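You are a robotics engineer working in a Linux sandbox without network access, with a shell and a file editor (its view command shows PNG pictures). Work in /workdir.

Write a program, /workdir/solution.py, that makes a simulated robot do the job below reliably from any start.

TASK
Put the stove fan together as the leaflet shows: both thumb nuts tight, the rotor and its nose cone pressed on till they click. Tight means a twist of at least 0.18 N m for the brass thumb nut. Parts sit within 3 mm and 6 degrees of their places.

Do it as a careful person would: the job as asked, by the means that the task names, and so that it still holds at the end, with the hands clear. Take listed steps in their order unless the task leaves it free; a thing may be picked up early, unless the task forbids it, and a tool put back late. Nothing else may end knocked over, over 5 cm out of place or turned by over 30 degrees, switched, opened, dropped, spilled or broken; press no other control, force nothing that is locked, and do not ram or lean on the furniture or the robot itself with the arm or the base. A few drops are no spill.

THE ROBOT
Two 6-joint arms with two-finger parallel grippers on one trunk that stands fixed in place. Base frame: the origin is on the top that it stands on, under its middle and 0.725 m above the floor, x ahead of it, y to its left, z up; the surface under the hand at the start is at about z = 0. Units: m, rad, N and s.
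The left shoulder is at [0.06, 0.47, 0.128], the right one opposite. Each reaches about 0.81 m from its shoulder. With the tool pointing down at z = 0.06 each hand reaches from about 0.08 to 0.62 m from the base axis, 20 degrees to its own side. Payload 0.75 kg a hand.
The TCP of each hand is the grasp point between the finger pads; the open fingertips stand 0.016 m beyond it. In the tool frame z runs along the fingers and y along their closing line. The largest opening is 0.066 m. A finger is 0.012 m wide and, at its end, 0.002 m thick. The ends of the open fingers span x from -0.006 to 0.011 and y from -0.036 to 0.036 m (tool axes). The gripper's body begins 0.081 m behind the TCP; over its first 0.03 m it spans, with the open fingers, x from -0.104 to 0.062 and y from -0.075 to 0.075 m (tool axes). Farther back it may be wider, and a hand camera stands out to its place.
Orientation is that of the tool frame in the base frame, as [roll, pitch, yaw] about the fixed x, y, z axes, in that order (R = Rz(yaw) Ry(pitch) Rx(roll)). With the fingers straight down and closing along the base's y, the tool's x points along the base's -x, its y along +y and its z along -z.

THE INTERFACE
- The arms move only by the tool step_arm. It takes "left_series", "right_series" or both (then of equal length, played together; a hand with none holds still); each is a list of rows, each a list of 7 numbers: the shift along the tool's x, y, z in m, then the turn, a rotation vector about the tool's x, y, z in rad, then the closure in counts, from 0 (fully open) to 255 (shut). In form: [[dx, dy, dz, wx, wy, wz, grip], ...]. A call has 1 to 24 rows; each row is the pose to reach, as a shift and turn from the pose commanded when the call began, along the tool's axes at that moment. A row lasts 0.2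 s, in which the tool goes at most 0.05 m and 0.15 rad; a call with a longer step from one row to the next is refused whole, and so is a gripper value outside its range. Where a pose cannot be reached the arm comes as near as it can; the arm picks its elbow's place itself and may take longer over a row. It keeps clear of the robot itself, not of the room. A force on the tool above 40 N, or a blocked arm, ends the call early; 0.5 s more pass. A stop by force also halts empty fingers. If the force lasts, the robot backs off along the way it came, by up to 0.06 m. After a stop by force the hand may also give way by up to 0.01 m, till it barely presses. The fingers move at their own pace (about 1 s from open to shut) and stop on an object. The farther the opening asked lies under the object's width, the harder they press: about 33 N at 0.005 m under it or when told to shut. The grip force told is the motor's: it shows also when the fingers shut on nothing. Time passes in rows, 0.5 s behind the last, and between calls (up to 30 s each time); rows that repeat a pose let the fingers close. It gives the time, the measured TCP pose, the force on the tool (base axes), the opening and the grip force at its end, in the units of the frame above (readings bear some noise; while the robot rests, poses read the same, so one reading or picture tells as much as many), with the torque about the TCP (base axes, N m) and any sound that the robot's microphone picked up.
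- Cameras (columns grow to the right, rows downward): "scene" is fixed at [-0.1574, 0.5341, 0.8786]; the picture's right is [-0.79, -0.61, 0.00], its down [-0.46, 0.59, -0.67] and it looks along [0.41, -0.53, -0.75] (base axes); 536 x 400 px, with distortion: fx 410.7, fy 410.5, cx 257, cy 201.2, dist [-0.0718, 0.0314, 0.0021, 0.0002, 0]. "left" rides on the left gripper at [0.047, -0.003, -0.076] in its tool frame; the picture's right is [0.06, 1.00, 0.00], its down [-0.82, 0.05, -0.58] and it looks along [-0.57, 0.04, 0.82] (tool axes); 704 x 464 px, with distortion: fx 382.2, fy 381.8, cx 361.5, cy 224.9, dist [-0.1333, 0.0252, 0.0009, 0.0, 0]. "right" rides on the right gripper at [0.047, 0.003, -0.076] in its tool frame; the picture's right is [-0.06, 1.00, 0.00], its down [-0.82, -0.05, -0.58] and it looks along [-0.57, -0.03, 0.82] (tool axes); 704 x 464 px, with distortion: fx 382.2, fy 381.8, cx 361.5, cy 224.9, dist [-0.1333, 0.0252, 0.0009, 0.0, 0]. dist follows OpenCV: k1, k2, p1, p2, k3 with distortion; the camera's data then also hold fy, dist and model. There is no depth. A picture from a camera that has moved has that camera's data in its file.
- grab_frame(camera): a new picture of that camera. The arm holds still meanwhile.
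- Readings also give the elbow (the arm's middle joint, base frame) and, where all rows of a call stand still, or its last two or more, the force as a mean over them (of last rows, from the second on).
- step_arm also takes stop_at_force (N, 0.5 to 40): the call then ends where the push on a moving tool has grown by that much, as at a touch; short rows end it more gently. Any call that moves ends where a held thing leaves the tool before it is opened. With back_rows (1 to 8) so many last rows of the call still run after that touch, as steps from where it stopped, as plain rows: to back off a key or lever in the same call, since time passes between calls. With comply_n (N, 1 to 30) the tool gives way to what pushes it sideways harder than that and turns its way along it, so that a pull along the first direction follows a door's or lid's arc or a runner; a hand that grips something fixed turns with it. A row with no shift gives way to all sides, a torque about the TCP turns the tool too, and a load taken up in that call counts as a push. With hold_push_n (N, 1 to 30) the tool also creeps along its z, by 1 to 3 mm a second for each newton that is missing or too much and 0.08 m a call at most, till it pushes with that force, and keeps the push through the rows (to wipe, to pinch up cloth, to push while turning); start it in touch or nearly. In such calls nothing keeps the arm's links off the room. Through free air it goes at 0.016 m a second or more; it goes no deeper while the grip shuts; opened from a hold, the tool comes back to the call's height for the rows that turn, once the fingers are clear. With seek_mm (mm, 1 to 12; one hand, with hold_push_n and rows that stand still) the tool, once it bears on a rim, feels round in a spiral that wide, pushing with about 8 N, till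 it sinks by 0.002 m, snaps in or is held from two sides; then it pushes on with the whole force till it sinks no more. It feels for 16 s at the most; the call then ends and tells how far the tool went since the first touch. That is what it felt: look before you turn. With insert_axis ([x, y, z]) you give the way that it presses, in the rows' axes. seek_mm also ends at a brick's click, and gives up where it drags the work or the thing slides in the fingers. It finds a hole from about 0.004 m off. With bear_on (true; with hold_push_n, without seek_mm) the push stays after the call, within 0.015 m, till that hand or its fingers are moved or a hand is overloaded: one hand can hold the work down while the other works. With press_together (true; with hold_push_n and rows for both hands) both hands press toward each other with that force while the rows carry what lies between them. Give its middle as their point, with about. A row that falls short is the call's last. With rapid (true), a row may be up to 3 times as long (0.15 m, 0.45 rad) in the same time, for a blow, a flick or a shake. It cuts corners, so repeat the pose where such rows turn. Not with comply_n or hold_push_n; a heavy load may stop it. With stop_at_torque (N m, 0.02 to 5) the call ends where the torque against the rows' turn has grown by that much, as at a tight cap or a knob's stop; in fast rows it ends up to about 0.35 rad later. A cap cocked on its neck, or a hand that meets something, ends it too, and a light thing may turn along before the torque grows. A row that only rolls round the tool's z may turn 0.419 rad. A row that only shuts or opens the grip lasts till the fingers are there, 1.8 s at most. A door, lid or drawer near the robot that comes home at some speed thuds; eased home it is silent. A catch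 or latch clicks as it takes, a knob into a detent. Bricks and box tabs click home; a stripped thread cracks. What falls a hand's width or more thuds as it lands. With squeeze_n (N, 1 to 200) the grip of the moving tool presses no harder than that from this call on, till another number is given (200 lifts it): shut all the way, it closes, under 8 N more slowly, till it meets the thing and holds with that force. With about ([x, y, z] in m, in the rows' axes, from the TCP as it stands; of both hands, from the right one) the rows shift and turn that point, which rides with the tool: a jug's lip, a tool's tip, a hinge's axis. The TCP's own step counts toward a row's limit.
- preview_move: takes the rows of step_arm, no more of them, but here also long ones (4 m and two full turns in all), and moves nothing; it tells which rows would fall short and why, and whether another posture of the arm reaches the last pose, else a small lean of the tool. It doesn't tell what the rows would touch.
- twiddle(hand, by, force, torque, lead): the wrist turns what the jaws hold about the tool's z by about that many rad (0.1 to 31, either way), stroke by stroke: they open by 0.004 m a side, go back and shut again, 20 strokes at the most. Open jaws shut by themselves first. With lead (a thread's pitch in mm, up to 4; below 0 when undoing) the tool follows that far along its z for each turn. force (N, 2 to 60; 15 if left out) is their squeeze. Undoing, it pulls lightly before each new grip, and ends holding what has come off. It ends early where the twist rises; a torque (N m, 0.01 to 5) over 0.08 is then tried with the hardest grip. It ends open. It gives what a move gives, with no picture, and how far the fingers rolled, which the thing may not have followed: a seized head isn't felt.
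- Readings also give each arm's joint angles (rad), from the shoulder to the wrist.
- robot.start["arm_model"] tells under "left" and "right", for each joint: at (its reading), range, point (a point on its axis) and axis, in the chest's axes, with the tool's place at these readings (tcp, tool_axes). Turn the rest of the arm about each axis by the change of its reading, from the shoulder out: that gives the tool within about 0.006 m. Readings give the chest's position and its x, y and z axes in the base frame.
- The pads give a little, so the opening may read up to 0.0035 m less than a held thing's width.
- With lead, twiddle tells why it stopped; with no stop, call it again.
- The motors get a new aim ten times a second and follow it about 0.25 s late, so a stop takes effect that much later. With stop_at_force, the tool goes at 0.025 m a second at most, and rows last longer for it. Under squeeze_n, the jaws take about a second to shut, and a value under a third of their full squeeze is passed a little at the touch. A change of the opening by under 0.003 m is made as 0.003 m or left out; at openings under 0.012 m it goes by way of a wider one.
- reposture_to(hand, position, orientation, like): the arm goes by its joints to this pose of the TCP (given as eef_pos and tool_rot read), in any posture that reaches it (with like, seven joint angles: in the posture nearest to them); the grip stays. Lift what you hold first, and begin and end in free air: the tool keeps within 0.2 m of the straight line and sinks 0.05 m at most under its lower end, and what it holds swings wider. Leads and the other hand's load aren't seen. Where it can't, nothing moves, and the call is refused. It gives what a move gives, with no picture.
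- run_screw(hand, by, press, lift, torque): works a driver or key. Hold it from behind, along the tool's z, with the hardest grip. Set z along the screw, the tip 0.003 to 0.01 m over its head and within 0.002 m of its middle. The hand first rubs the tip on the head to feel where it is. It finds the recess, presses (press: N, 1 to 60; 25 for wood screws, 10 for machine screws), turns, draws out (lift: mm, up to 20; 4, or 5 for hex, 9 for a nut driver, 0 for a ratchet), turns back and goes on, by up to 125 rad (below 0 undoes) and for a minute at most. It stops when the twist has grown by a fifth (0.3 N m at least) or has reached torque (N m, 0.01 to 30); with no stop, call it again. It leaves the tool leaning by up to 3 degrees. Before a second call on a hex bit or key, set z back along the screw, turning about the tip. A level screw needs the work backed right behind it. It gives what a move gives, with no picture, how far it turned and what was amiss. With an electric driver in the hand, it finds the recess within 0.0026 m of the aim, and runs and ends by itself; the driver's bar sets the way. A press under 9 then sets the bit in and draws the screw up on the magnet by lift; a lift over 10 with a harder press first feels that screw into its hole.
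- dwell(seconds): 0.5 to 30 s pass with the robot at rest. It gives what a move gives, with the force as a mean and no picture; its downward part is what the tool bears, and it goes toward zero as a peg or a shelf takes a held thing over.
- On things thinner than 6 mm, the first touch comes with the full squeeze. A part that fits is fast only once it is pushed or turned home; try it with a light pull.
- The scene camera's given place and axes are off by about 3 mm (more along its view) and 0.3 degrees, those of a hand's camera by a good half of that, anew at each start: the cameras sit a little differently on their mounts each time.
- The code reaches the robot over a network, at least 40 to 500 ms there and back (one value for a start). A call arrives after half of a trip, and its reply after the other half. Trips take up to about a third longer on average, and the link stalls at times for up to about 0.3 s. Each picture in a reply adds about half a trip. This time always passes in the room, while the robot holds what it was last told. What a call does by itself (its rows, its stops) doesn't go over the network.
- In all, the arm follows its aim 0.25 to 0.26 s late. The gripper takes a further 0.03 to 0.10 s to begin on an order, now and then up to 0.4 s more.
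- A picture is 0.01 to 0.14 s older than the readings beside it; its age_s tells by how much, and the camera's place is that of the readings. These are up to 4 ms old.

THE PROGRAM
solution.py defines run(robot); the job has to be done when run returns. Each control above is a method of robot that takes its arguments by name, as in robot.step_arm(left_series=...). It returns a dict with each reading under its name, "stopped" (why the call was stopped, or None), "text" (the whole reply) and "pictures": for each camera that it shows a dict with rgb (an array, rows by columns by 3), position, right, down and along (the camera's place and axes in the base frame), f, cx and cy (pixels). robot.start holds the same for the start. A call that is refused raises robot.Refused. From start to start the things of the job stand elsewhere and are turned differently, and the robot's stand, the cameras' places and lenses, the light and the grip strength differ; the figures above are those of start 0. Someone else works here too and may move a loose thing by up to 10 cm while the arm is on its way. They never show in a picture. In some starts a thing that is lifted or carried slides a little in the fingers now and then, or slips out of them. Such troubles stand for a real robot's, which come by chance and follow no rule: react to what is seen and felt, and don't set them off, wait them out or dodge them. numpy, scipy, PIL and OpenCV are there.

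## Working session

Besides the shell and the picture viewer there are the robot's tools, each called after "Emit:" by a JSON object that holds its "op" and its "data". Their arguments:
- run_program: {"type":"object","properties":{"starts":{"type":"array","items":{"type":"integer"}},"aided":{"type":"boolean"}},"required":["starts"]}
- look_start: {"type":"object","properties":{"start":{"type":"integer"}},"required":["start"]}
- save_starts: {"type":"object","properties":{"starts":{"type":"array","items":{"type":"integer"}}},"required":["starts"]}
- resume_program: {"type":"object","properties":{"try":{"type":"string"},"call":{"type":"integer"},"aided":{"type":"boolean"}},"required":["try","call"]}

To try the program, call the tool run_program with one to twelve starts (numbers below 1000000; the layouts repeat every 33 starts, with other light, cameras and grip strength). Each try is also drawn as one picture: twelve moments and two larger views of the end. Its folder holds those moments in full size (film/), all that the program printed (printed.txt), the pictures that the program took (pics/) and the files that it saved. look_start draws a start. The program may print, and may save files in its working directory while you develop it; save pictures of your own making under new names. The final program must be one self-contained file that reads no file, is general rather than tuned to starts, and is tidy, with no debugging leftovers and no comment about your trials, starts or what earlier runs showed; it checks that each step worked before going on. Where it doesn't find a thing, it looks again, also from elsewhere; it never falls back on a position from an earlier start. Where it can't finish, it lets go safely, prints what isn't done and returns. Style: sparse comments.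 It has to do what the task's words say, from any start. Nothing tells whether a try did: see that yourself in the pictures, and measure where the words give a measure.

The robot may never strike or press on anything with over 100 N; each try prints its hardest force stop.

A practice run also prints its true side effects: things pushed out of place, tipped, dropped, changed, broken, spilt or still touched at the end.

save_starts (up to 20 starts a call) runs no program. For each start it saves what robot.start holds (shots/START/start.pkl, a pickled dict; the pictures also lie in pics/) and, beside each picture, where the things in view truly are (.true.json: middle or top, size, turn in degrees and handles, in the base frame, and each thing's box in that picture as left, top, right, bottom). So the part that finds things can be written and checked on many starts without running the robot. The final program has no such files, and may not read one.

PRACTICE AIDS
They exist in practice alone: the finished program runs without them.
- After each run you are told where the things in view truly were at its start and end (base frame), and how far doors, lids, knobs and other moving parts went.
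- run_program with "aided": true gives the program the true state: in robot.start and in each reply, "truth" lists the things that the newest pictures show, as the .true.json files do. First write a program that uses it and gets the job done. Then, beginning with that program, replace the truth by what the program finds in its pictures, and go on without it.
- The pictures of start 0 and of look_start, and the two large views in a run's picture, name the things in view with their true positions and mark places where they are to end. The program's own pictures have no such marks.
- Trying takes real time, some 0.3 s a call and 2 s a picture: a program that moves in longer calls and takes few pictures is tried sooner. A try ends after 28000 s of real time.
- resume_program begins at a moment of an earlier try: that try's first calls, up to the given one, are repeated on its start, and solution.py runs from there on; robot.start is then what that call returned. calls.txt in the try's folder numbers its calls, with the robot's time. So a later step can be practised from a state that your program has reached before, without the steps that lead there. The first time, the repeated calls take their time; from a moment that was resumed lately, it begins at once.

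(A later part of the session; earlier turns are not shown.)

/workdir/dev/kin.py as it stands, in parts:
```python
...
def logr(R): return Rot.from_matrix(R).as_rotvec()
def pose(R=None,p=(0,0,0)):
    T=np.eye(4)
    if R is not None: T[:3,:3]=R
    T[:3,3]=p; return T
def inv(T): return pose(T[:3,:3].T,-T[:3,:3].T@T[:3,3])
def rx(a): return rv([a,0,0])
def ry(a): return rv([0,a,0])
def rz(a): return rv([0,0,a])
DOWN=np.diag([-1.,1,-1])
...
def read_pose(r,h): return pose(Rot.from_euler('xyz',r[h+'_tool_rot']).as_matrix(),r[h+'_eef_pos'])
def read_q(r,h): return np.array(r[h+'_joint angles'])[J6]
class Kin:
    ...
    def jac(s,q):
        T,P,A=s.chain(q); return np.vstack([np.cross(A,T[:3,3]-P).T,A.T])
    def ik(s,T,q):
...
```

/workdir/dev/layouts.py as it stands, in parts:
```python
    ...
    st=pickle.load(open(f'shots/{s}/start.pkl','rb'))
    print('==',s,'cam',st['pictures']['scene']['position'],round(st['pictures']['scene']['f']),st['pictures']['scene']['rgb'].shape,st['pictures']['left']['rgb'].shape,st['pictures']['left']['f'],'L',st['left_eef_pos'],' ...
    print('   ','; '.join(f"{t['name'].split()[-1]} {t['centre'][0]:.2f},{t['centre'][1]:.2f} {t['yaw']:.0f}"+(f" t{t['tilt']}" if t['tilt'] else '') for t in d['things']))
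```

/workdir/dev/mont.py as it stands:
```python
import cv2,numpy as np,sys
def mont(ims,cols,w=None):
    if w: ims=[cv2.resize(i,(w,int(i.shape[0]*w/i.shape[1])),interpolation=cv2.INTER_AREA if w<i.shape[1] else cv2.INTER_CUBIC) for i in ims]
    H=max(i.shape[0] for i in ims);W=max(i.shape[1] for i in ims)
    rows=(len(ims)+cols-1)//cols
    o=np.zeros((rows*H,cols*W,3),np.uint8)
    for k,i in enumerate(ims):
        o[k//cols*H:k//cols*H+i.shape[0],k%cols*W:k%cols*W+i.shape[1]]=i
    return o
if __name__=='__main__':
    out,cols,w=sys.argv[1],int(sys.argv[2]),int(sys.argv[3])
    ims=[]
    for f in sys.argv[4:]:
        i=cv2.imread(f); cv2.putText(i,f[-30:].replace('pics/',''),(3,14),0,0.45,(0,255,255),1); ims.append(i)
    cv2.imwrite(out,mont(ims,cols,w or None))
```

Emit:
{"op": "run_program", "data": {"starts": [3]}}

```text
start 3: the program ran to its end; ended at 201 s after 201 calls; force stops 0; side effects: none; picture: runs/006_start3/film.png
truly, at the start (base frame, m): stove fan stand middle [0.206, -0.263, 0.087], turned -13.0 degrees; thermoelectric tile middle [0.189, 0.21, 0.016], turned -66.0 degrees; finned heat sink middle [0.253, 0.027, 0.028], turned -171.0 degrees; fan motor middle [0.279, 0.104, 0.014], turned -119.0 degrees; motor strap middle [0.378, 0.125, 0.009], turned -87.0 degrees; steel spacer middle [0.376, 0.269, 0.007], turned 64.0 degrees; steel spacer middle [0.43, -0.056, 0.007], turned -54.0 degrees; brass thumb nut middle [0.192, -0.369, 0.008], turned -73.0 degrees; brass thumb nut middle [0.339, -0.102, 0.008], turned 121.0 degrees; three-vaned rotor middle [0.473, -0.325, 0.016], turned -91.0 degrees; nose cone middle [0.282, -0.172, 0.01], turned 120.0 degrees; leaflet middle [0.569, 0.18, 0.118],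 turned -90.0 degrees; fountain cover middle [0.245, -0.62, 0.013], turned -90.0 degrees; tile rest middle [0.189, 0.21, 0.007], turned -66.0 degrees
truly, at the end (base frame, m): stove fan stand middle [0.206, -0.263, 0.087], turned -13.0 degrees; thermoelectric tile middle [0.189, 0.21, 0.016], turned -66.0 degrees; finned heat sink middle [0.253, 0.027, 0.028], turned -171.0 degrees; fan motor middle [0.279, 0.104, 0.014], turned -119.0 degrees; motor strap middle [0.378, 0.125, 0.009], turned -87.0 degrees; steel spacer middle [0.376, 0.269, 0.007], turned 64.0 degrees; steel spacer middle [0.43, -0.056, 0.007], turned -54.0 degrees; brass thumb nut middle [0.192, -0.369, 0.008], turned -73.0 degrees; brass thumb nut middle [0.339, -0.102, 0.008], turned 121.0 degrees; three-vaned rotor middle [0.473, -0.325, 0.016], turned -91.0 degrees; nose cone middle [0.282, -0.172, 0.01], turned 120.0 degrees; tile rest middle [0.189, 0.21, 0.007], turned -66.0 degrees; leaflet middle [0.569, 0.18, 0.118], turned -90.0 degrees; fountain cover middle [0.245, -0.62, 0.013], turned -90.0 degrees
time_s: 2.1
left_eef_pos: [0.2497, 0.031, 0.1945]
left_tool_rot: [3.133, -0.003, -3.142]
left_force: [-2.2, 7.0, -3.4]
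left_ft_torque: [-0.14, -0.02, 0.01]
left_width: 0.0661
left_grip_force: 0.0
left_joint angles: [1.162, 0.436, 0.0, 1.07, 0.0, 1.646, 1.161]
left_elbow: [0.132, 0.3041, 0.3749]
right_eef_pos: [0.4133, -0.3416, 0.2524]
right_tool_rot: [-3.138, -0.007, 3.14]
right_force: [1.9, 0.9, 1.6]
right_ft_torque: [-0.1, 0.16, 0.01]
right_width: 0.0661
right_grip_force: 0.0
right_joint angles: [0.349, 0.066, 0.0, 1.41, 0.0, 1.676, 0.349]
right_elbow: [0.1339, -0.4432, 0.423]
chest position: [0.0, 0.0001, 0.128]
chest axes: [[1.0, 0.0, 0.0], [0.0, 1.0, 0.0], [0.0, 0.0, 1.0]]
left hand would fall short: row 2 (row 2: the arm is stretched; short by 0.267 m and 0.0 rad; no clear posture reaches the last pose from here)
time_s: 200.8
left_eef_pos: [0.2504, 0.0296, 0.1902]
left_tool_rot: [3.124, -0.007, 3.134]
left_force: [-2.2, 4.5, -3.6]
left_mean force: [-1.88, 4.86, -2.29]
left_ft_torque: [-0.15, -0.01, -0.03]
left_width: 0.0661
left_grip_force: 0.0
left_joint angles: [1.162, 0.45, 0.0, 1.063, 0.0, 1.649, 1.155]
left_elbow: [0.1329, 0.301, 0.3719]
right_eef_pos: [0.4133, -0.3416, 0.2523]
right_tool_rot: [-3.138, -0.007, 3.14]
right_force: [0.7, 0.7, 1.7]
right_mean force: [1.15, 0.53, 1.08]
right_ft_torque: [-0.09, 0.13, 0.01]
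right_width: 0.0661
right_grip_force: 0.1
right_joint angles: [0.349, 0.065, 0.0, 1.41, 0.0, 1.676, 0.349]
right_elbow: [0.134, -0.443, 0.4241]
chest position: [0.0, 0.0001, 0.128]
chest axes: [[1.0, 0.0, 0.0], [0.0, 1.0, 0.0], [0.0, 0.0, 1.0]]
```

```bash
cd /workdir; python3 -c "
import importlib
for m in ['matplotlib','numba','torch','sklearn','skimage','mujoco']:
    try: importlib.import_module(m); print(m,'ok')
    except Exception as e: print(m,'no')
"; python3 - <<'E'
import sys,pickle; sys.path.insert(0,'/workdir/dev')
from kin import *
np.set_printoptions(precision=1,suppress=True,linewidth=200)
st,log=pickle.load(open('/workdir/runs/006_start3/log.pkl','rb'))
k=Kin(st,'left')
q0=log[0][0][2]
for j in range(6):
    L=[l for l in log if l[0][1]==j]
    print('joint',j)
    print(' cmd ',np.array([(l[0][2][j]-q0[j])*1e3 for l in L]))
    print(' read',np.array([(read_q(l[3],'left')[j]-q0[j])*1e3 for l in L]))
    print(' ik  ',np.array([(k.ik(read_pose(l[3],'left'),q0)[j]-q0[j])*1e3 for l in L]))
    print(' tau ',np.array([(k.jac(q0).T@np.r_[l[3]['left_force'],l[3]['left_ft_torque']])[j]*10 for l in L]))
    print(' others',np.array([(read_q(l[3],'left')-l[0][2])*1e3 for l in L[::8]]).tolist().__repr__()[:0], [np.round((read_q(l[3],'left')-l[0][2])*1e3).astype(int).tolist() for l in L[::8]])
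E
```

```text
matplotlib no
numba no
torch no
sklearn no
skimage no
mujoco ok
joint 0
 cmd  [  0.   4.   8.  12.  16.  20.  24.  28.  32.  28.  24.  20.  16.  12.   8.   4.   0.  -4.  -8. -12. -16. -20. -24. -28. -32. -28. -24. -20. -16. -12.  -8.  -4.   0.]
 read [ -1.1  -1.1   4.9   7.9  12.9  16.9  21.9  25.9  28.9  28.9  25.9  21.9  16.9  12.9   9.9   7.9   0.9  -2.1  -4.1  -8.1 -13.1 -16.1 -22.1 -27.1 -30.1 -30.1 -30.1 -23.1 -20.1 -16.1 -11.1  -6.1  -2.1]
 ik   [ -0.1   0.7   4.3   8.1  13.6  17.8  22.1  25.4  29.2  29.3  25.7  22.3  17.1  13.   10.3   8.6   1.5  -1.8  -3.2  -7.2 -13.5 -16.3 -21.7 -26.  -30.3 -30.4 -29.  -24.3 -19.3 -15.4 -10.9  -5.8  -1.6]
 tau  [ 1.1  1.   0.5 -3.3  0.7  1.7 -5.3 -0.9  1.6  1.  -2.1 -0.4  0.3 -0.6 -1.3  1.4 -2.5 -1.2 -2.1  3.2  1.9  1.4  1.1 -2.   4.5 -1.7 -1.8  1.9 -2.5 -1.1  0.4 -1.2 -1.4]
 others  [[-1, 1, 15, -1, -8, -1], [-3, 7, 10, -1, -1, 0], [1, 10, 3, 1, 4, -1], [2, 10, 10, -1, 1, -1], [-2, 10, 8, -1, -3, 0]]
joint 1
 cmd  [  0.   4.   8.  12.  16.  20.  24.  28.  32.  28.  24.  20.  16.  12.   8.   4.   0.  -4.  -8. -12. -16. -20. -24. -28. -32. -28. -24. -20. -16. -12.  -8.  -4.   0.]
 read [10.1 10.1 10.1 12.1 24.1 28.1 28.1 29.1 38.1 38.1 38.1 38.1 38.1 38.1 38.1 38.1 38.1 38.1 38.1 38.1 28.1 28.1 28.1 17.1 14.1 14.1 14.1 14.1 14.1 14.1 14.1 14.1 14.1]
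 ik   [11.3 11.4 11.3 13.9 24.  27.5 26.3 29.  37.3 37.5 38.4 38.5 38.7 38.1 38.1 37.8 37.1 37.7 37.9 37.7 26.  26.  26.7 17.6 14.9 13.6 13.5 13.3 13.3 12.4 12.5 11.9 12.3]
 tau  [  4.7  -2.5  -5.4  -3.3   4.1  -2.5  -6.9 -11.   -1.9   6.8 -10.1   2.4  10.1  -1.    3.9  10.8   5.   -1.4   3.6   5.   -2.7   3.5  13.5   2.9   6.1   1.1  -5.8   2.7  -0.6  -1.4   0.4  -2.6  -4.3]
 others  [[-2, 10, 8, -1, 1, 0], [1, 6, 8, -3, -3, 0], [1, 38, 1, -3, 6, 0], [-1, 46, 6, 1, 2, 0], [1, 14, 10, -1, -3, 0]]
joint 2
 cmd  [  0.   5.  10.  15.  20.  25.  30.  35.  40.  35.  30.  25.  20.  15.  10.   5.   0.  -5. -10. -15. -20. -25. -30. -35. -40. -35. -30. -25. -20. -15. -10.  -5.   0.]
 read [  9.6   9.6   9.6  21.6  21.6  33.6  33.6  39.6  44.6  40.6  39.6  37.6  30.6  19.6  19.6   9.6   9.6   2.6  -8.4  -8.4 -15.4 -15.4 -25.4 -32.4 -37.4 -37.4 -23.4 -23.4 -16.4 -16.4  -4.4  -4.4   2.6]
 ik   [ 10.7   9.8   9.8  21.2  22.6  34.8  33.   40.   43.8  39.5  39.5  37.6  32.5  19.2  19.2   9.5   9.5   1.  -11.  -11.  -14.3 -14.3 -27.4 -32.4 -38.  -37.4 -25.2 -24.4 -17.3 -17.3  -4.6  -4.6   2.6]
 tau  [ -2.6   5.1  -0.2  -5.7 -12.4  10.   -4.3 -10.8 -11.   21.4  16.9   2.9  21.6   9.   15.4  12.2  16.2  12.2  -4.7   9.6  -0.6  18.3  16.1  23.5   6.9 -12.9  -9.4   2.8   5.6  -7.7  -1.6  -0.3  -0.3]
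 others  [[1, 14, 10, -1, -3, 0], [1, 14, 5, 1, -5, 0], [-1, 14, 10, -1, 4, 0], [-1, 14, 3, -1, 6, 0], [-1, 14, 3, -1, 1, 0]]
joint 3
 cmd  [  0.  10.  20.  30.  40.  50.  60.  70.  80.  70.  60.  50.  40.  30.  20.  10.   0. -10. -20. -30. -40. -50. -60. -70. -80. -70. -60. -50. -40. -30. -20. -10.   0.]
 read [ -0.8   8.2  16.2  25.2  34.2  46.2  53.2  72.2  76.2  74.2  58.2  55.2  39.2  36.2  18.2  15.2   1.2  -3.8 -19.8 -19.8 -35.8 -51.8 -51.8 -65.8 -80.8 -73.8 -63.8 -51.8 -42.8 -33.8 -23.8 -14.8  -2.8]
 ik   [ -1.6   7.9  17.7  25.   34.3  45.7  53.7  72.1  76.2  74.4  58.3  55.5  39.8  35.4  17.5  15.1  -0.6  -4.6 -19.9 -19.9 -36.5 -52.1 -52.1 -65.2 -80.  -74.6 -63.3 -52.1 -42.7 -33.7 -23.8 -14.4  -1.6]
 tau  [-1.3  1.4 -2.8 -1.3 -0.8 -0.5  0.5  0.4 -0.8  0.2 -2.1  0.7 -0.1  0.7 -0.4  0.7 -0.2  1.7 -0.4  1.5 -0.1 -0.2  2.1  3.1 -1.6 -1.9 -0.3  0.2 -1.7 -1.4  0.2  1.8 -1.3]
 others  [[-1, 14, 3, -1, 1, 0], [-1, 14, 3, -4, 1, 0], [-1, 14, 6, 1, -1, 0], [1, 14, 6, -1, -1, -1], [1, 14, 6, -3, -3, -1]]
joint 4
 cmd  [  0.  10.  20.  30.  40.  50.  60.  70.  80.  70.  60.  50.  40.  30.  20.  10.   0. -10. -20. -30. -40. -50. -60. -70. -80. -70. -60. -50. -40. -30. -20. -10.   0.]
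 read [ -2.6  -0.6  11.4  28.4  30.4  44.4  60.4  62.4  77.4  77.4  65.4  58.4  53.4  41.4  23.4  13.4   4.4  -2.6 -16.6 -25.6 -33.6 -40.6 -49.6 -73.6 -75.6 -72.6 -66.6 -51.6 -46.6 -44.6 -26.6 -14.6  -7.6]
 ik   [ -2.9  -1.   13.3  30.4  29.6  44.3  60.3  60.8  78.4  78.7  65.8  57.5  54.   38.2  24.1  13.9   5.6  -1.3 -15.1 -23.6 -33.  -39.3 -50.1 -72.9 -74.9 -71.8 -66.1 -50.4 -46.3 -46.8 -26.2 -16.7  -7.8]
 tau  [-4.8 -4.9 -6.7 -0.6 -3.6  1.   9.2 -3.4  9.8 11.1  7.7 10.5 11.2  5.3 -3.5 -3.1 -4.7  4.3 -3.8 -1.4  1.9  3.3  6.6 -5.1  5.5 11.   0.1 10.8  3.5 -6.6  8.  11.8  4.5]
 others  [[1, 14, 6, -3, -3, -1], [1, 14, 8, -1, -3, -1], [1, 14, 1, 1, 4, -1], [-1, 15, 6, -1, 4, -1], [-1, 15, 10, 1, -8, -1]]
joint 5
 cmd  [  0.  10.  20.  30.  40.  50.  60.  70.  80.  70.  60.  50.  40.  30.  20.  10.   0. -10. -20. -30. -40. -50. -60. -70. -80. -70. -60. -50. -40. -30. -20. -10.   0.]
 read [ -1.3   5.7  13.7  24.7  38.7  43.7  57.7  64.7  74.7  71.7  64.7  48.7  45.7  31.7  27.7  13.7   5.7  -7.3 -15.3 -29.3 -35.3 -45.3 -54.3 -64.3 -76.3 -71.3 -64.3 -52.3 -45.3 -35.3 -24.3 -14.3  -7.3]
 ik   [ -2.3   5.7  15.2  25.9  37.9  42.9  58.8  64.3  76.3  71.   66.1  49.9  45.5  33.   27.4  13.4   4.6  -7.2 -16.1 -28.5 -35.4 -45.7 -52.9 -62.6 -76.9 -70.3 -65.4 -53.3 -46.4 -34.4 -23.4 -14.   -7.8]
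 tau  [-0.1 -0.4 -0.1  0.   0.1 -0.1 -0.2 -0.2  0.   0.1  0.1  0.3 -0.1  0.1  0.2  0.1 -0.3  0.3 -0.   0.1  0.1  0.   0.4  0.1  0.1 -0.3  0.2 -0.1  0.1 -0.2 -0.2 -0.3 -0.2]
 others  [[-1, 15, 10, 1, -6, -1], [-1, 14, 8, -1, -3, -5], [-1, 15, 10, -1, -3, 6], [-1, 15, 6, -1, -5, 4], [-1, 15, 10, -1, -5, -7]]
```

```bash
cd /workdir; cat > dev/rob.py <<'E'
import sys,pickle; sys.path.insert(0,'/workdir/dev')
from kin import *
L1=np.hypot(0.3,0.0595); A1=np.arctan2(0.0595,0.3); L2=0.3; L3=0.1997
def ik_all(T,h):
    sg=-1 if h=='left' else 1
    sh=np.array([0.06,0.47 if h=='left' else -0.47,0.128])
    w=T[:3,3]-L3*T[:3,2]-sh
    a=np.arctan2(w[1],w[0]); r=np.hypot(w[0],w[1]); d=np.hypot(r,w[2])
    c=(d*d-L1*L1-L2*L2)/(2*L1*L2)
    if abs(c)>=1: return []
    e=np.arccos(c)
    u=np.arctan2(r,w[2])-np.arctan2(L2*np.sin(e),L1+L2*np.cos(e))
    q1=u-A1; q2=e+A1
    M=(rz(a)@ry(q1+q2)).T@T[:3,:3]
    b=np.arccos(np.clip(M[2,2],-1,1)); f=np.arctan2(M[1,2],M[0,2]); g=np.arctan2(M[2,1],-M[2,0])
    wrap=lambda x:(x+np.pi)%(2*np.pi)-np.pi
    out=[]
    for f_,b_,g_ in ((f,b,g),(wrap(f+np.pi),-b,wrap(g+np.pi))):
        q=np.array([sg*a,q1,q2,sg*f_,b_,sg*g_])
        if (q>np.array([-3,-1.78,0.3,-3,-1.8,-3])).all() and (q<np.array([3,1.2,3.05,3,2.15,3])).all(): out.append(q)
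    return out
CAMT={}
class R:
    def __init__(s,robot):
        s.robot=robot; s.st=robot.start; s.log=[]; s.last=s.st
        s.cmd={h:read_pose(s.st,h) for h in ('left','right')}; s.grip={'left':0,'right':0}
        s.kin={h:Kin(s.st,h) for h in s.cmd}; s.pics=[]
        s.cam={}
        for h in s.cmd:
            p=s.st['pictures'].get(h)
            if p: s.cam[h]=inv(s.cmd[h])@pose(np.c_[p['right'],p['down'],p['along']],p['position'])
    def note(s,tag,h,r):
        if 'time_s' in r: s.last=r
        s.log.append((tag,h,s.cmd[h].copy(),{k:v for k,v in r.items() if k not in('pictures',)}))
    def go(s,h,T,hold=2,tag='',step=0.03,**kw):
        D=inv(s.cmd[h])@T; d=D[:3,3]; w=logr(D[:3,:3])
        n=int(max(np.linalg.norm(d)/step,np.linalg.norm(w)/0.14))+1
        rows=[[*(d*k/n),*(w*k/n),s.grip[h]] for k in range(1,n+1)]
        rows+= [rows[-1]]*min(hold,24-n)
        r=s.robot.step_arm(**{h+'_series':rows},**kw)
        s.cmd[h]=T; s.note(tag,h,r)
        if 'reach' in r['text'] or r['stopped']: print('!!',r['stopped'],[l for l in r['text'].split('\n') if 'reach' in l])
        return r
    def path(s,h,Ts,tag='',**kw):
        rows=[]
        for T in Ts:
            D=inv(s.cmd[h])@T; rows.append([*D[:3,3],*logr(D[:3,:3]),s.grip[h]])
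        r=s.robot.step_arm(**{h+'_series':rows},**kw)
        s.cmd[h]=Ts[-1]; s.note(tag,h,r)
        if 'reach' in r['text'] or r['stopped']: print('!!',r['stopped'],[l for l in r['text'].split('\n') if 'reach' in l])
        return r
    def rep(s,h,T):
        qs=ik_all(T,h); q=min(qs,key=lambda q:abs(q[3])+0.3*abs(q[5]))
        r=s.robot.reposture_to(hand=h,position=T[:3,3].tolist(),orientation=Rot.from_matrix(T[:3,:3]).as_euler('xyz').tolist(),like=np.insert(q,2,0).tolist())
        s.cmd[h]=T; s.note('rep',h,r); return r
    def pic(s,h,tag=''):
        r=s.robot.grab_frame(camera=h); p=r['pictures'][h]
        s.pics.append(dict(p,tag=tag,hand=h,read={k:v for k,v in s.last.items() if k not in('pictures','text')},truth=r.get('truth')))
        return p
    def save(s): pickle.dump((s.st,s.log,s.pics),open('log.pkl','wb'))
    def view(s,h,target,az,el,dist,up=0.15):
        along=np.array([np.cos(az)*np.cos(el),np.sin(az)*np.cos(el),-np.sin(el)])
        right=np.array([-np.sin(az),np.cos(az),0]); C=np.c_[right,np.cross(along,right),along]@rx(-up)
        return pose(C,np.array(target)-dist*along)@inv(s.cam[h])
E
cat > solution.py <<'E'
import sys; sys.path.insert(0,'/workdir/dev')
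from rob import *
def run(robot):
    r=R(robot); tr=robot.start['truth']
    th=tr['things'] if isinstance(tr,dict) else tr
    home={'left':pose(DOWN,[0.36,0.47,0.28]),'right':pose(DOWN,[0.36,-0.47,0.28])}
    for h in home: r.rep(h,home[h])
    seen=set()
    for t in th:
        n=t['name'].split()[-1]
        if n in seen or n not in('tile','sink','motor','strap','spacer','nut','rotor','cone'): continue
        seen.add(n); c=np.array(t['centre']); h='left' if c[1]>0 else 'right'
        sh=np.array([0.06,0.47 if h=='left' else -0.47]); a0=np.arctan2(*(c[:2]-sh)[::-1])
        d={'sink':0.19,'rotor':0.18}.get(n,0.135)
        for az,el in ((0,1.5),(0,1.0),(-1.2,1.0),(-1.2,0.65),(1.2,1.0),(1.2,0.65),(2.4,1.1),(-2.4,1.1),(0,0.7)):
            T=r.view(h,c,a0+az,el,d)
            qs=[q for q in ik_all(T,h) if abs(q[3])<1.5 and q[4]>0.25]
            pts=np.array([[0,0,0.016,1],[-0.104,0,-0.1,1],[0.062,0,-0.1,1],[0,0.075,-0.1,1],[0,-0.075,-0.1,1],[0,0,-0.2,1]])@T.T
            if not qs or pts[:,2].min()<0.035 or ((pts[:,1]>-0.08)&(pts[:,2]<pts[:,0]-0.40)).any(): continue
            U=r.cmd[h].copy(); U[2,3]=0.14; V=T.copy(); V[2,3]=0.14
            if not [q for q in ik_all(V,h) if abs(q[3])<1.5 and q[4]>0.25]: continue
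            if r.cmd[h][2,3]<0.14: r.go(h,U)
            try: r.rep(h,V)
            except robot.Refused as e: print(e); continue
            r.go(h,T); r.pic(h,(n,az,el)); print(n,az,el)
        U=r.cmd[h].copy(); U[2,3]=0.2; r.go(h,U); r.rep(h,home[h])
    r.save()
E
python3 - <<'E'
import sys,pickle; sys.path.insert(0,'/workdir/dev')
from rob import *
st=pickle.load(open('/workdir/shots/0/start.pkl','rb'))
for h in ('left','right'): print(ik_all(read_pose(st,h),h),read_q(st,h))
E
```

```text
[array([ 1.09005231e+00,  6.01797023e-01,  6.01580248e-01, -6.12391617e-04,
        1.95438998e+00,  1.08818398e+00])] [1.091 0.602 0.602 0.    1.955 1.087]
[array([ 0.4354593 , -0.16890467,  1.60781852,  0.00591852,  1.71428903,
        0.43668165])] [ 0.436 -0.171  1.609  0.005  1.714  0.435]
```

Emit:
{"op": "run_program", "data": {"starts": [30], "aided": true}}

```text
start 30: the program ran to its end; ended at 345 s after 222 calls; force stops 0; side effects: none; picture: runs/007_start30/film.png
truly, at the start (base frame, m): stove fan stand middle [0.117, -0.084, 0.087], turned 95.0 degrees; thermoelectric tile middle [0.264, 0.308, 0.016], turned -102.0 degrees; finned heat sink middle [0.102, 0.207, 0.028], turned -176.0 degrees; fan motor middle [0.293, 0.127, 0.014], turned -94.0 degrees; motor strap middle [0.269, 0.187, 0.009], turned 157.0 degrees; steel spacer middle [0.178, 0.074, 0.007], turned -179.0 degrees; steel spacer middle [0.24, 0.022, 0.007], turned -76.0 degrees; brass thumb nut middle [0.426, -0.086, 0.008], turned 152.0 degrees; brass thumb nut middle [0.292, -0.018, 0.008], turned 35.0 degrees; three-vaned rotor middle [0.157, -0.273, 0.016], turned 91.0 degrees; nose cone middle [0.411, -0.281, 0.01], turned -65.0 degrees; leaflet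 middle [0.527, 0.188, 0.118], turned -90.0 degrees; tile rest middle [0.264, 0.308, 0.007], turned -102.0 degrees
truly, at the end (base frame, m): stove fan stand middle [0.117, -0.084, 0.087], turned 95.0 degrees; thermoelectric tile middle [0.264, 0.308, 0.016], turned -102.0 degrees; finned heat sink middle [0.102, 0.207, 0.028], turned -176.0 degrees; fan motor middle [0.293, 0.127, 0.014], turned -94.0 degrees; motor strap middle [0.269, 0.187, 0.009], turned 157.0 degrees; steel spacer middle [0.178, 0.074, 0.007], turned -179.0 degrees; steel spacer middle [0.24, 0.022, 0.007], turned -76.0 degrees; brass thumb nut middle [0.426, -0.086, 0.008], turned 152.0 degrees; brass thumb nut middle [0.292, -0.018, 0.008], turned 35.0 degrees; three-vaned rotor middle [0.157, -0.273, 0.016], turned 91.0 degrees; nose cone middle [0.411, -0.281, 0.01], turned -65.0 degrees; tile rest middle [0.264, 0.308, 0.007], turned -102.0 degrees; fountain cover middle [0.195, -0.62, 0.013], turned -90.0 degrees; leaflet middle [0.527, 0.188, 0.118], turned -90.0 degrees
tile 0 1.5
tile 0 1.0
tile -1.2 1.0
tile -1.2 0.65
tile 1.2 1.0
tile 1.2 0.65
tile 2.4 1.1
tile -2.4 1.1
tile 0 0.7
sink 0 1.5
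sink 0 1.0
sink -1.2 1.0
sink -1.2 0.65
sink 1.2 1.0
sink 1.2 0.65
sink 2.4 1.1
sink -2.4 1.1
sink 0 0.7
motor 0 1.5
motor 0 1.0
motor -1.2 1.0
motor 1.2 1.0
motor 2.4 1.1
motor -2.4 1.1
strap 0 1.5
strap 0 1.0
strap -1.2 1.0
strap 1.2 1.0
strap 2.4 1.1
strap -2.4 1.1
spacer 0 1.5
spacer 2.4 1.1
spacer -2.4 1.1
nut 0 1.0
nut -1.2 1.0
nut 1.2 1.0
nut 2.4 1.1
nut -2.4 1.1
rotor 0 1.5
rotor 0 1.0
rotor -1.2 1.0
rotor -1.2 0.65
rotor 1.2 1.0
rotor 1.2 0.65
rotor 2.4 1.1
rotor -2.4 1.1
rotor 0 0.7
cone 0 1.5
cone 0 1.0
cone -1.2 1.0
cone 1.2 1.0
cone 2.4 1.1
cone -2.4 1.1
```

```bash
cd /workdir; cat > dev/showpics.py <<'E'
import sys,pickle,cv2,numpy as np
sys.path.insert(0,'/workdir/dev')
from mont import mont
st,log,pics=pickle.load(open(sys.argv[1]+'/log.pkl','rb'))
names=sys.argv[3].split(',')
ims=[]
for i,p in enumerate(pics):
    if p['tag'][0] in names:
        im=np.ascontiguousarray(p['rgb'][::-1,::-1,::-1])
        if len(sys.argv)>4:
            w=int(sys.argv[4]); im=np.ascontiguousarray(im[max(0,295-w//2):295+w//2,343-w//2:343+w//2]); im=cv2.resize(im,None,fx=480/w,fy=480/w,interpolation=cv2.INTER_CUBIC)
        cv2.putText(im,str(i),(3,18),0,0.6,(0,255,255),1); ims.append(im)
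cv2.imwrite(sys.argv[2],mont(ims,3))
E
python3 dev/showpics.py runs/007_start30 view/m1.png sink; python3 dev/showpics.py runs/007_start30 view/m2.png tile,motor 280
```

```text
(no output)
```

View /workdir/view/m1.png

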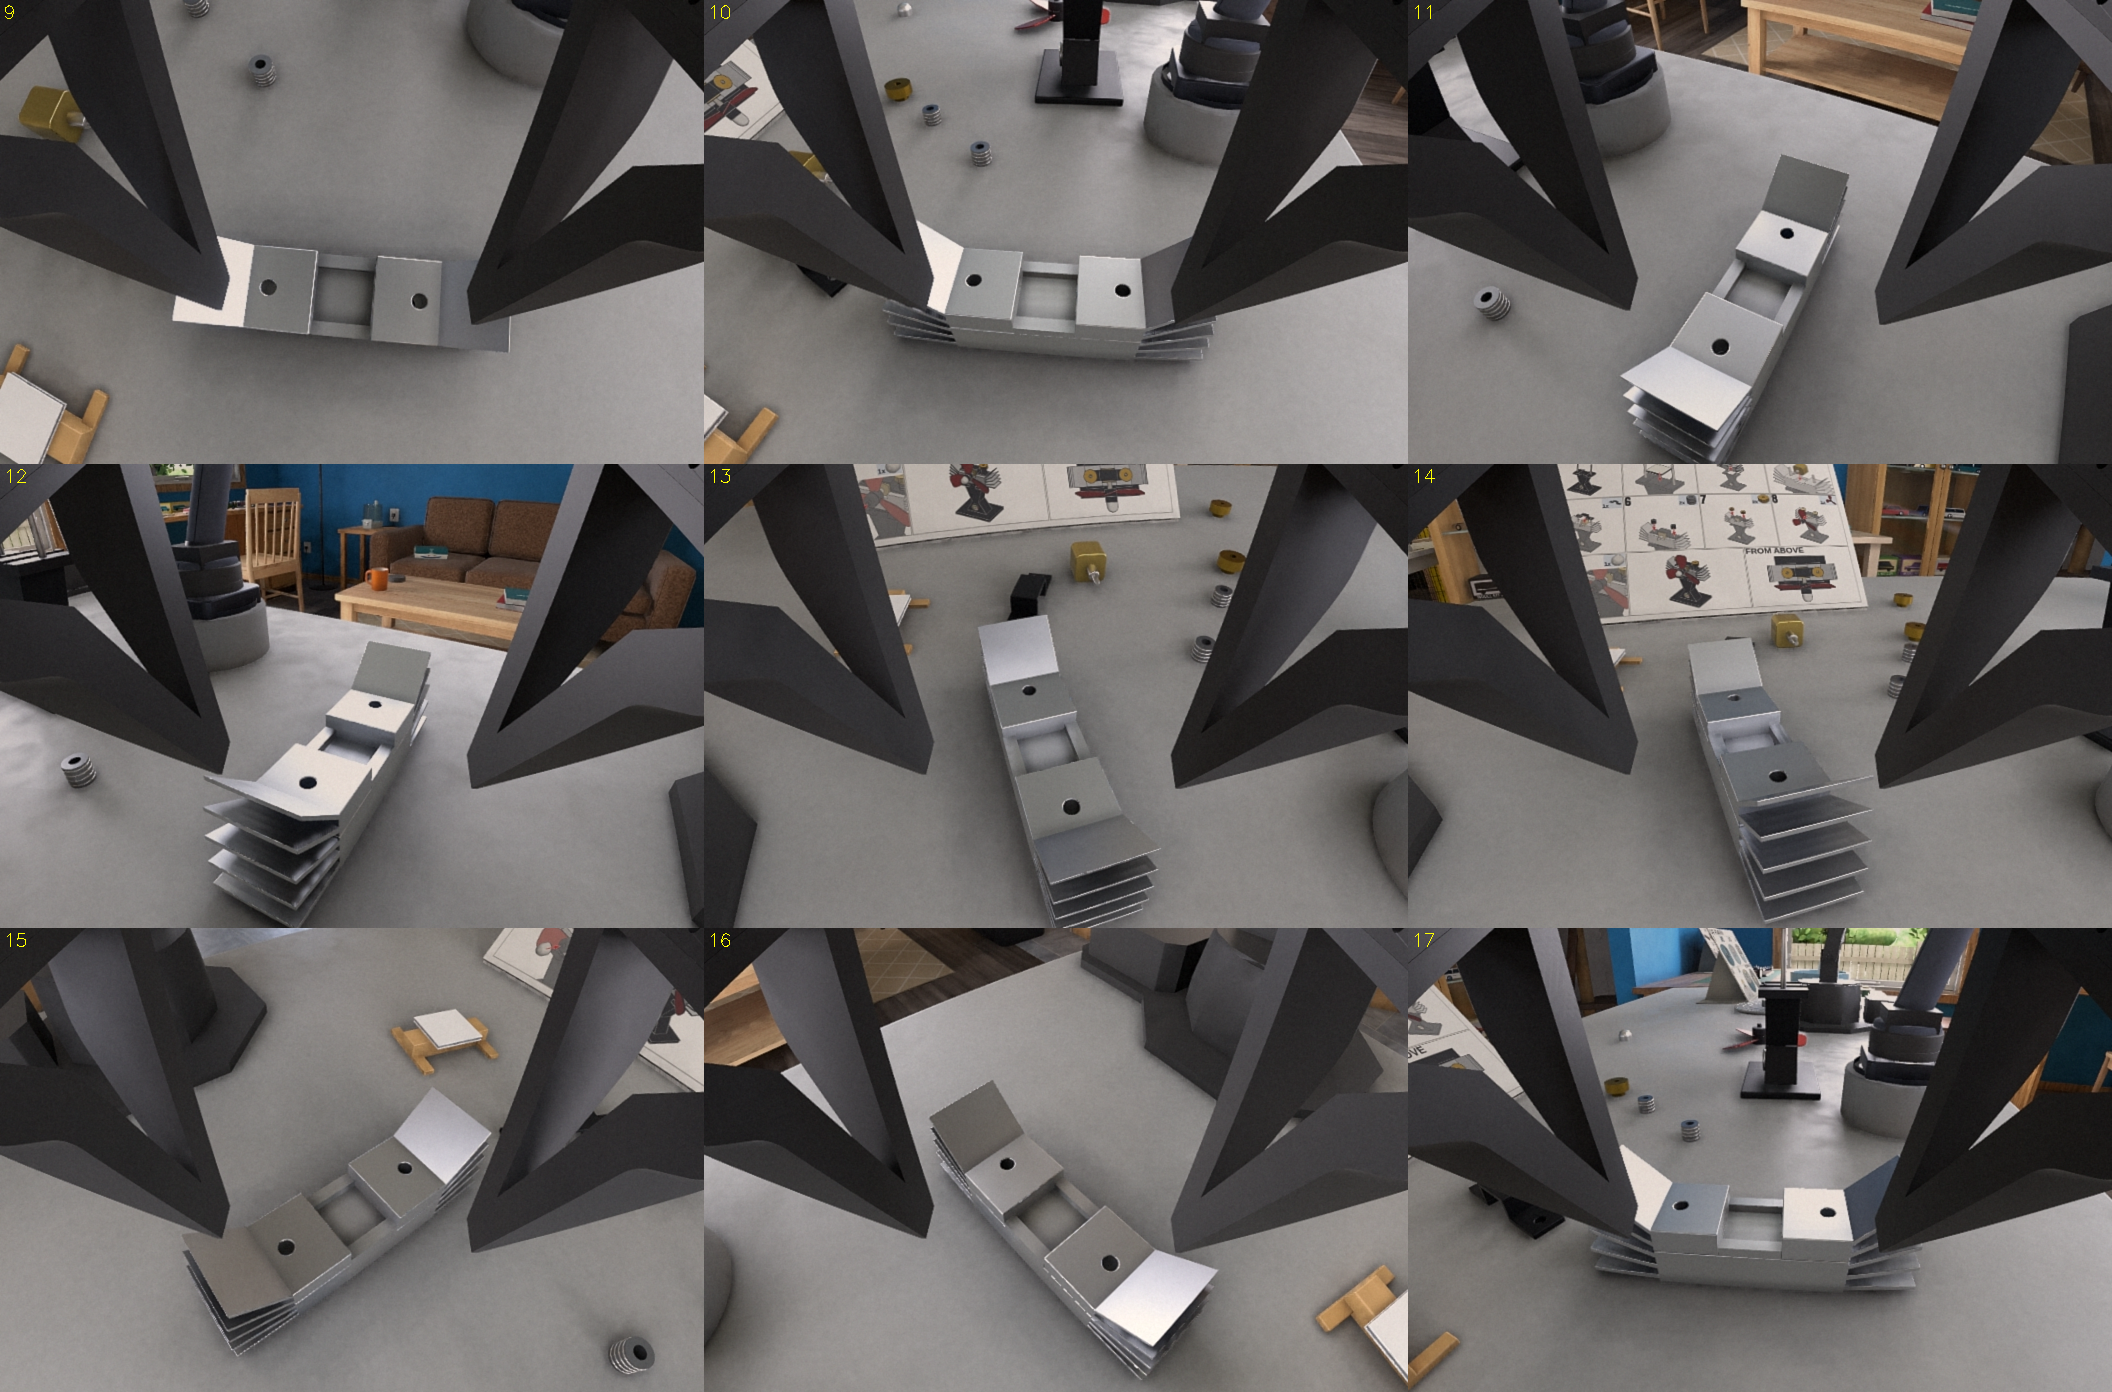

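```bash
cd /workdir; sed -i 's/480\/w/400\/w/g; s/mont(ims,3)/mont(ims,4)/' dev/showpics.py; python3 dev/showpics.py runs/007_start30 view/m2.png tile,motor 260; python3 dev/showpics.py runs/007_start30 view/m3.png strap,rotor 320;  python3 dev/showpics.py runs/007_start30 view/m4.png spacer,nut,cone 160
```

```text
(no output)
```

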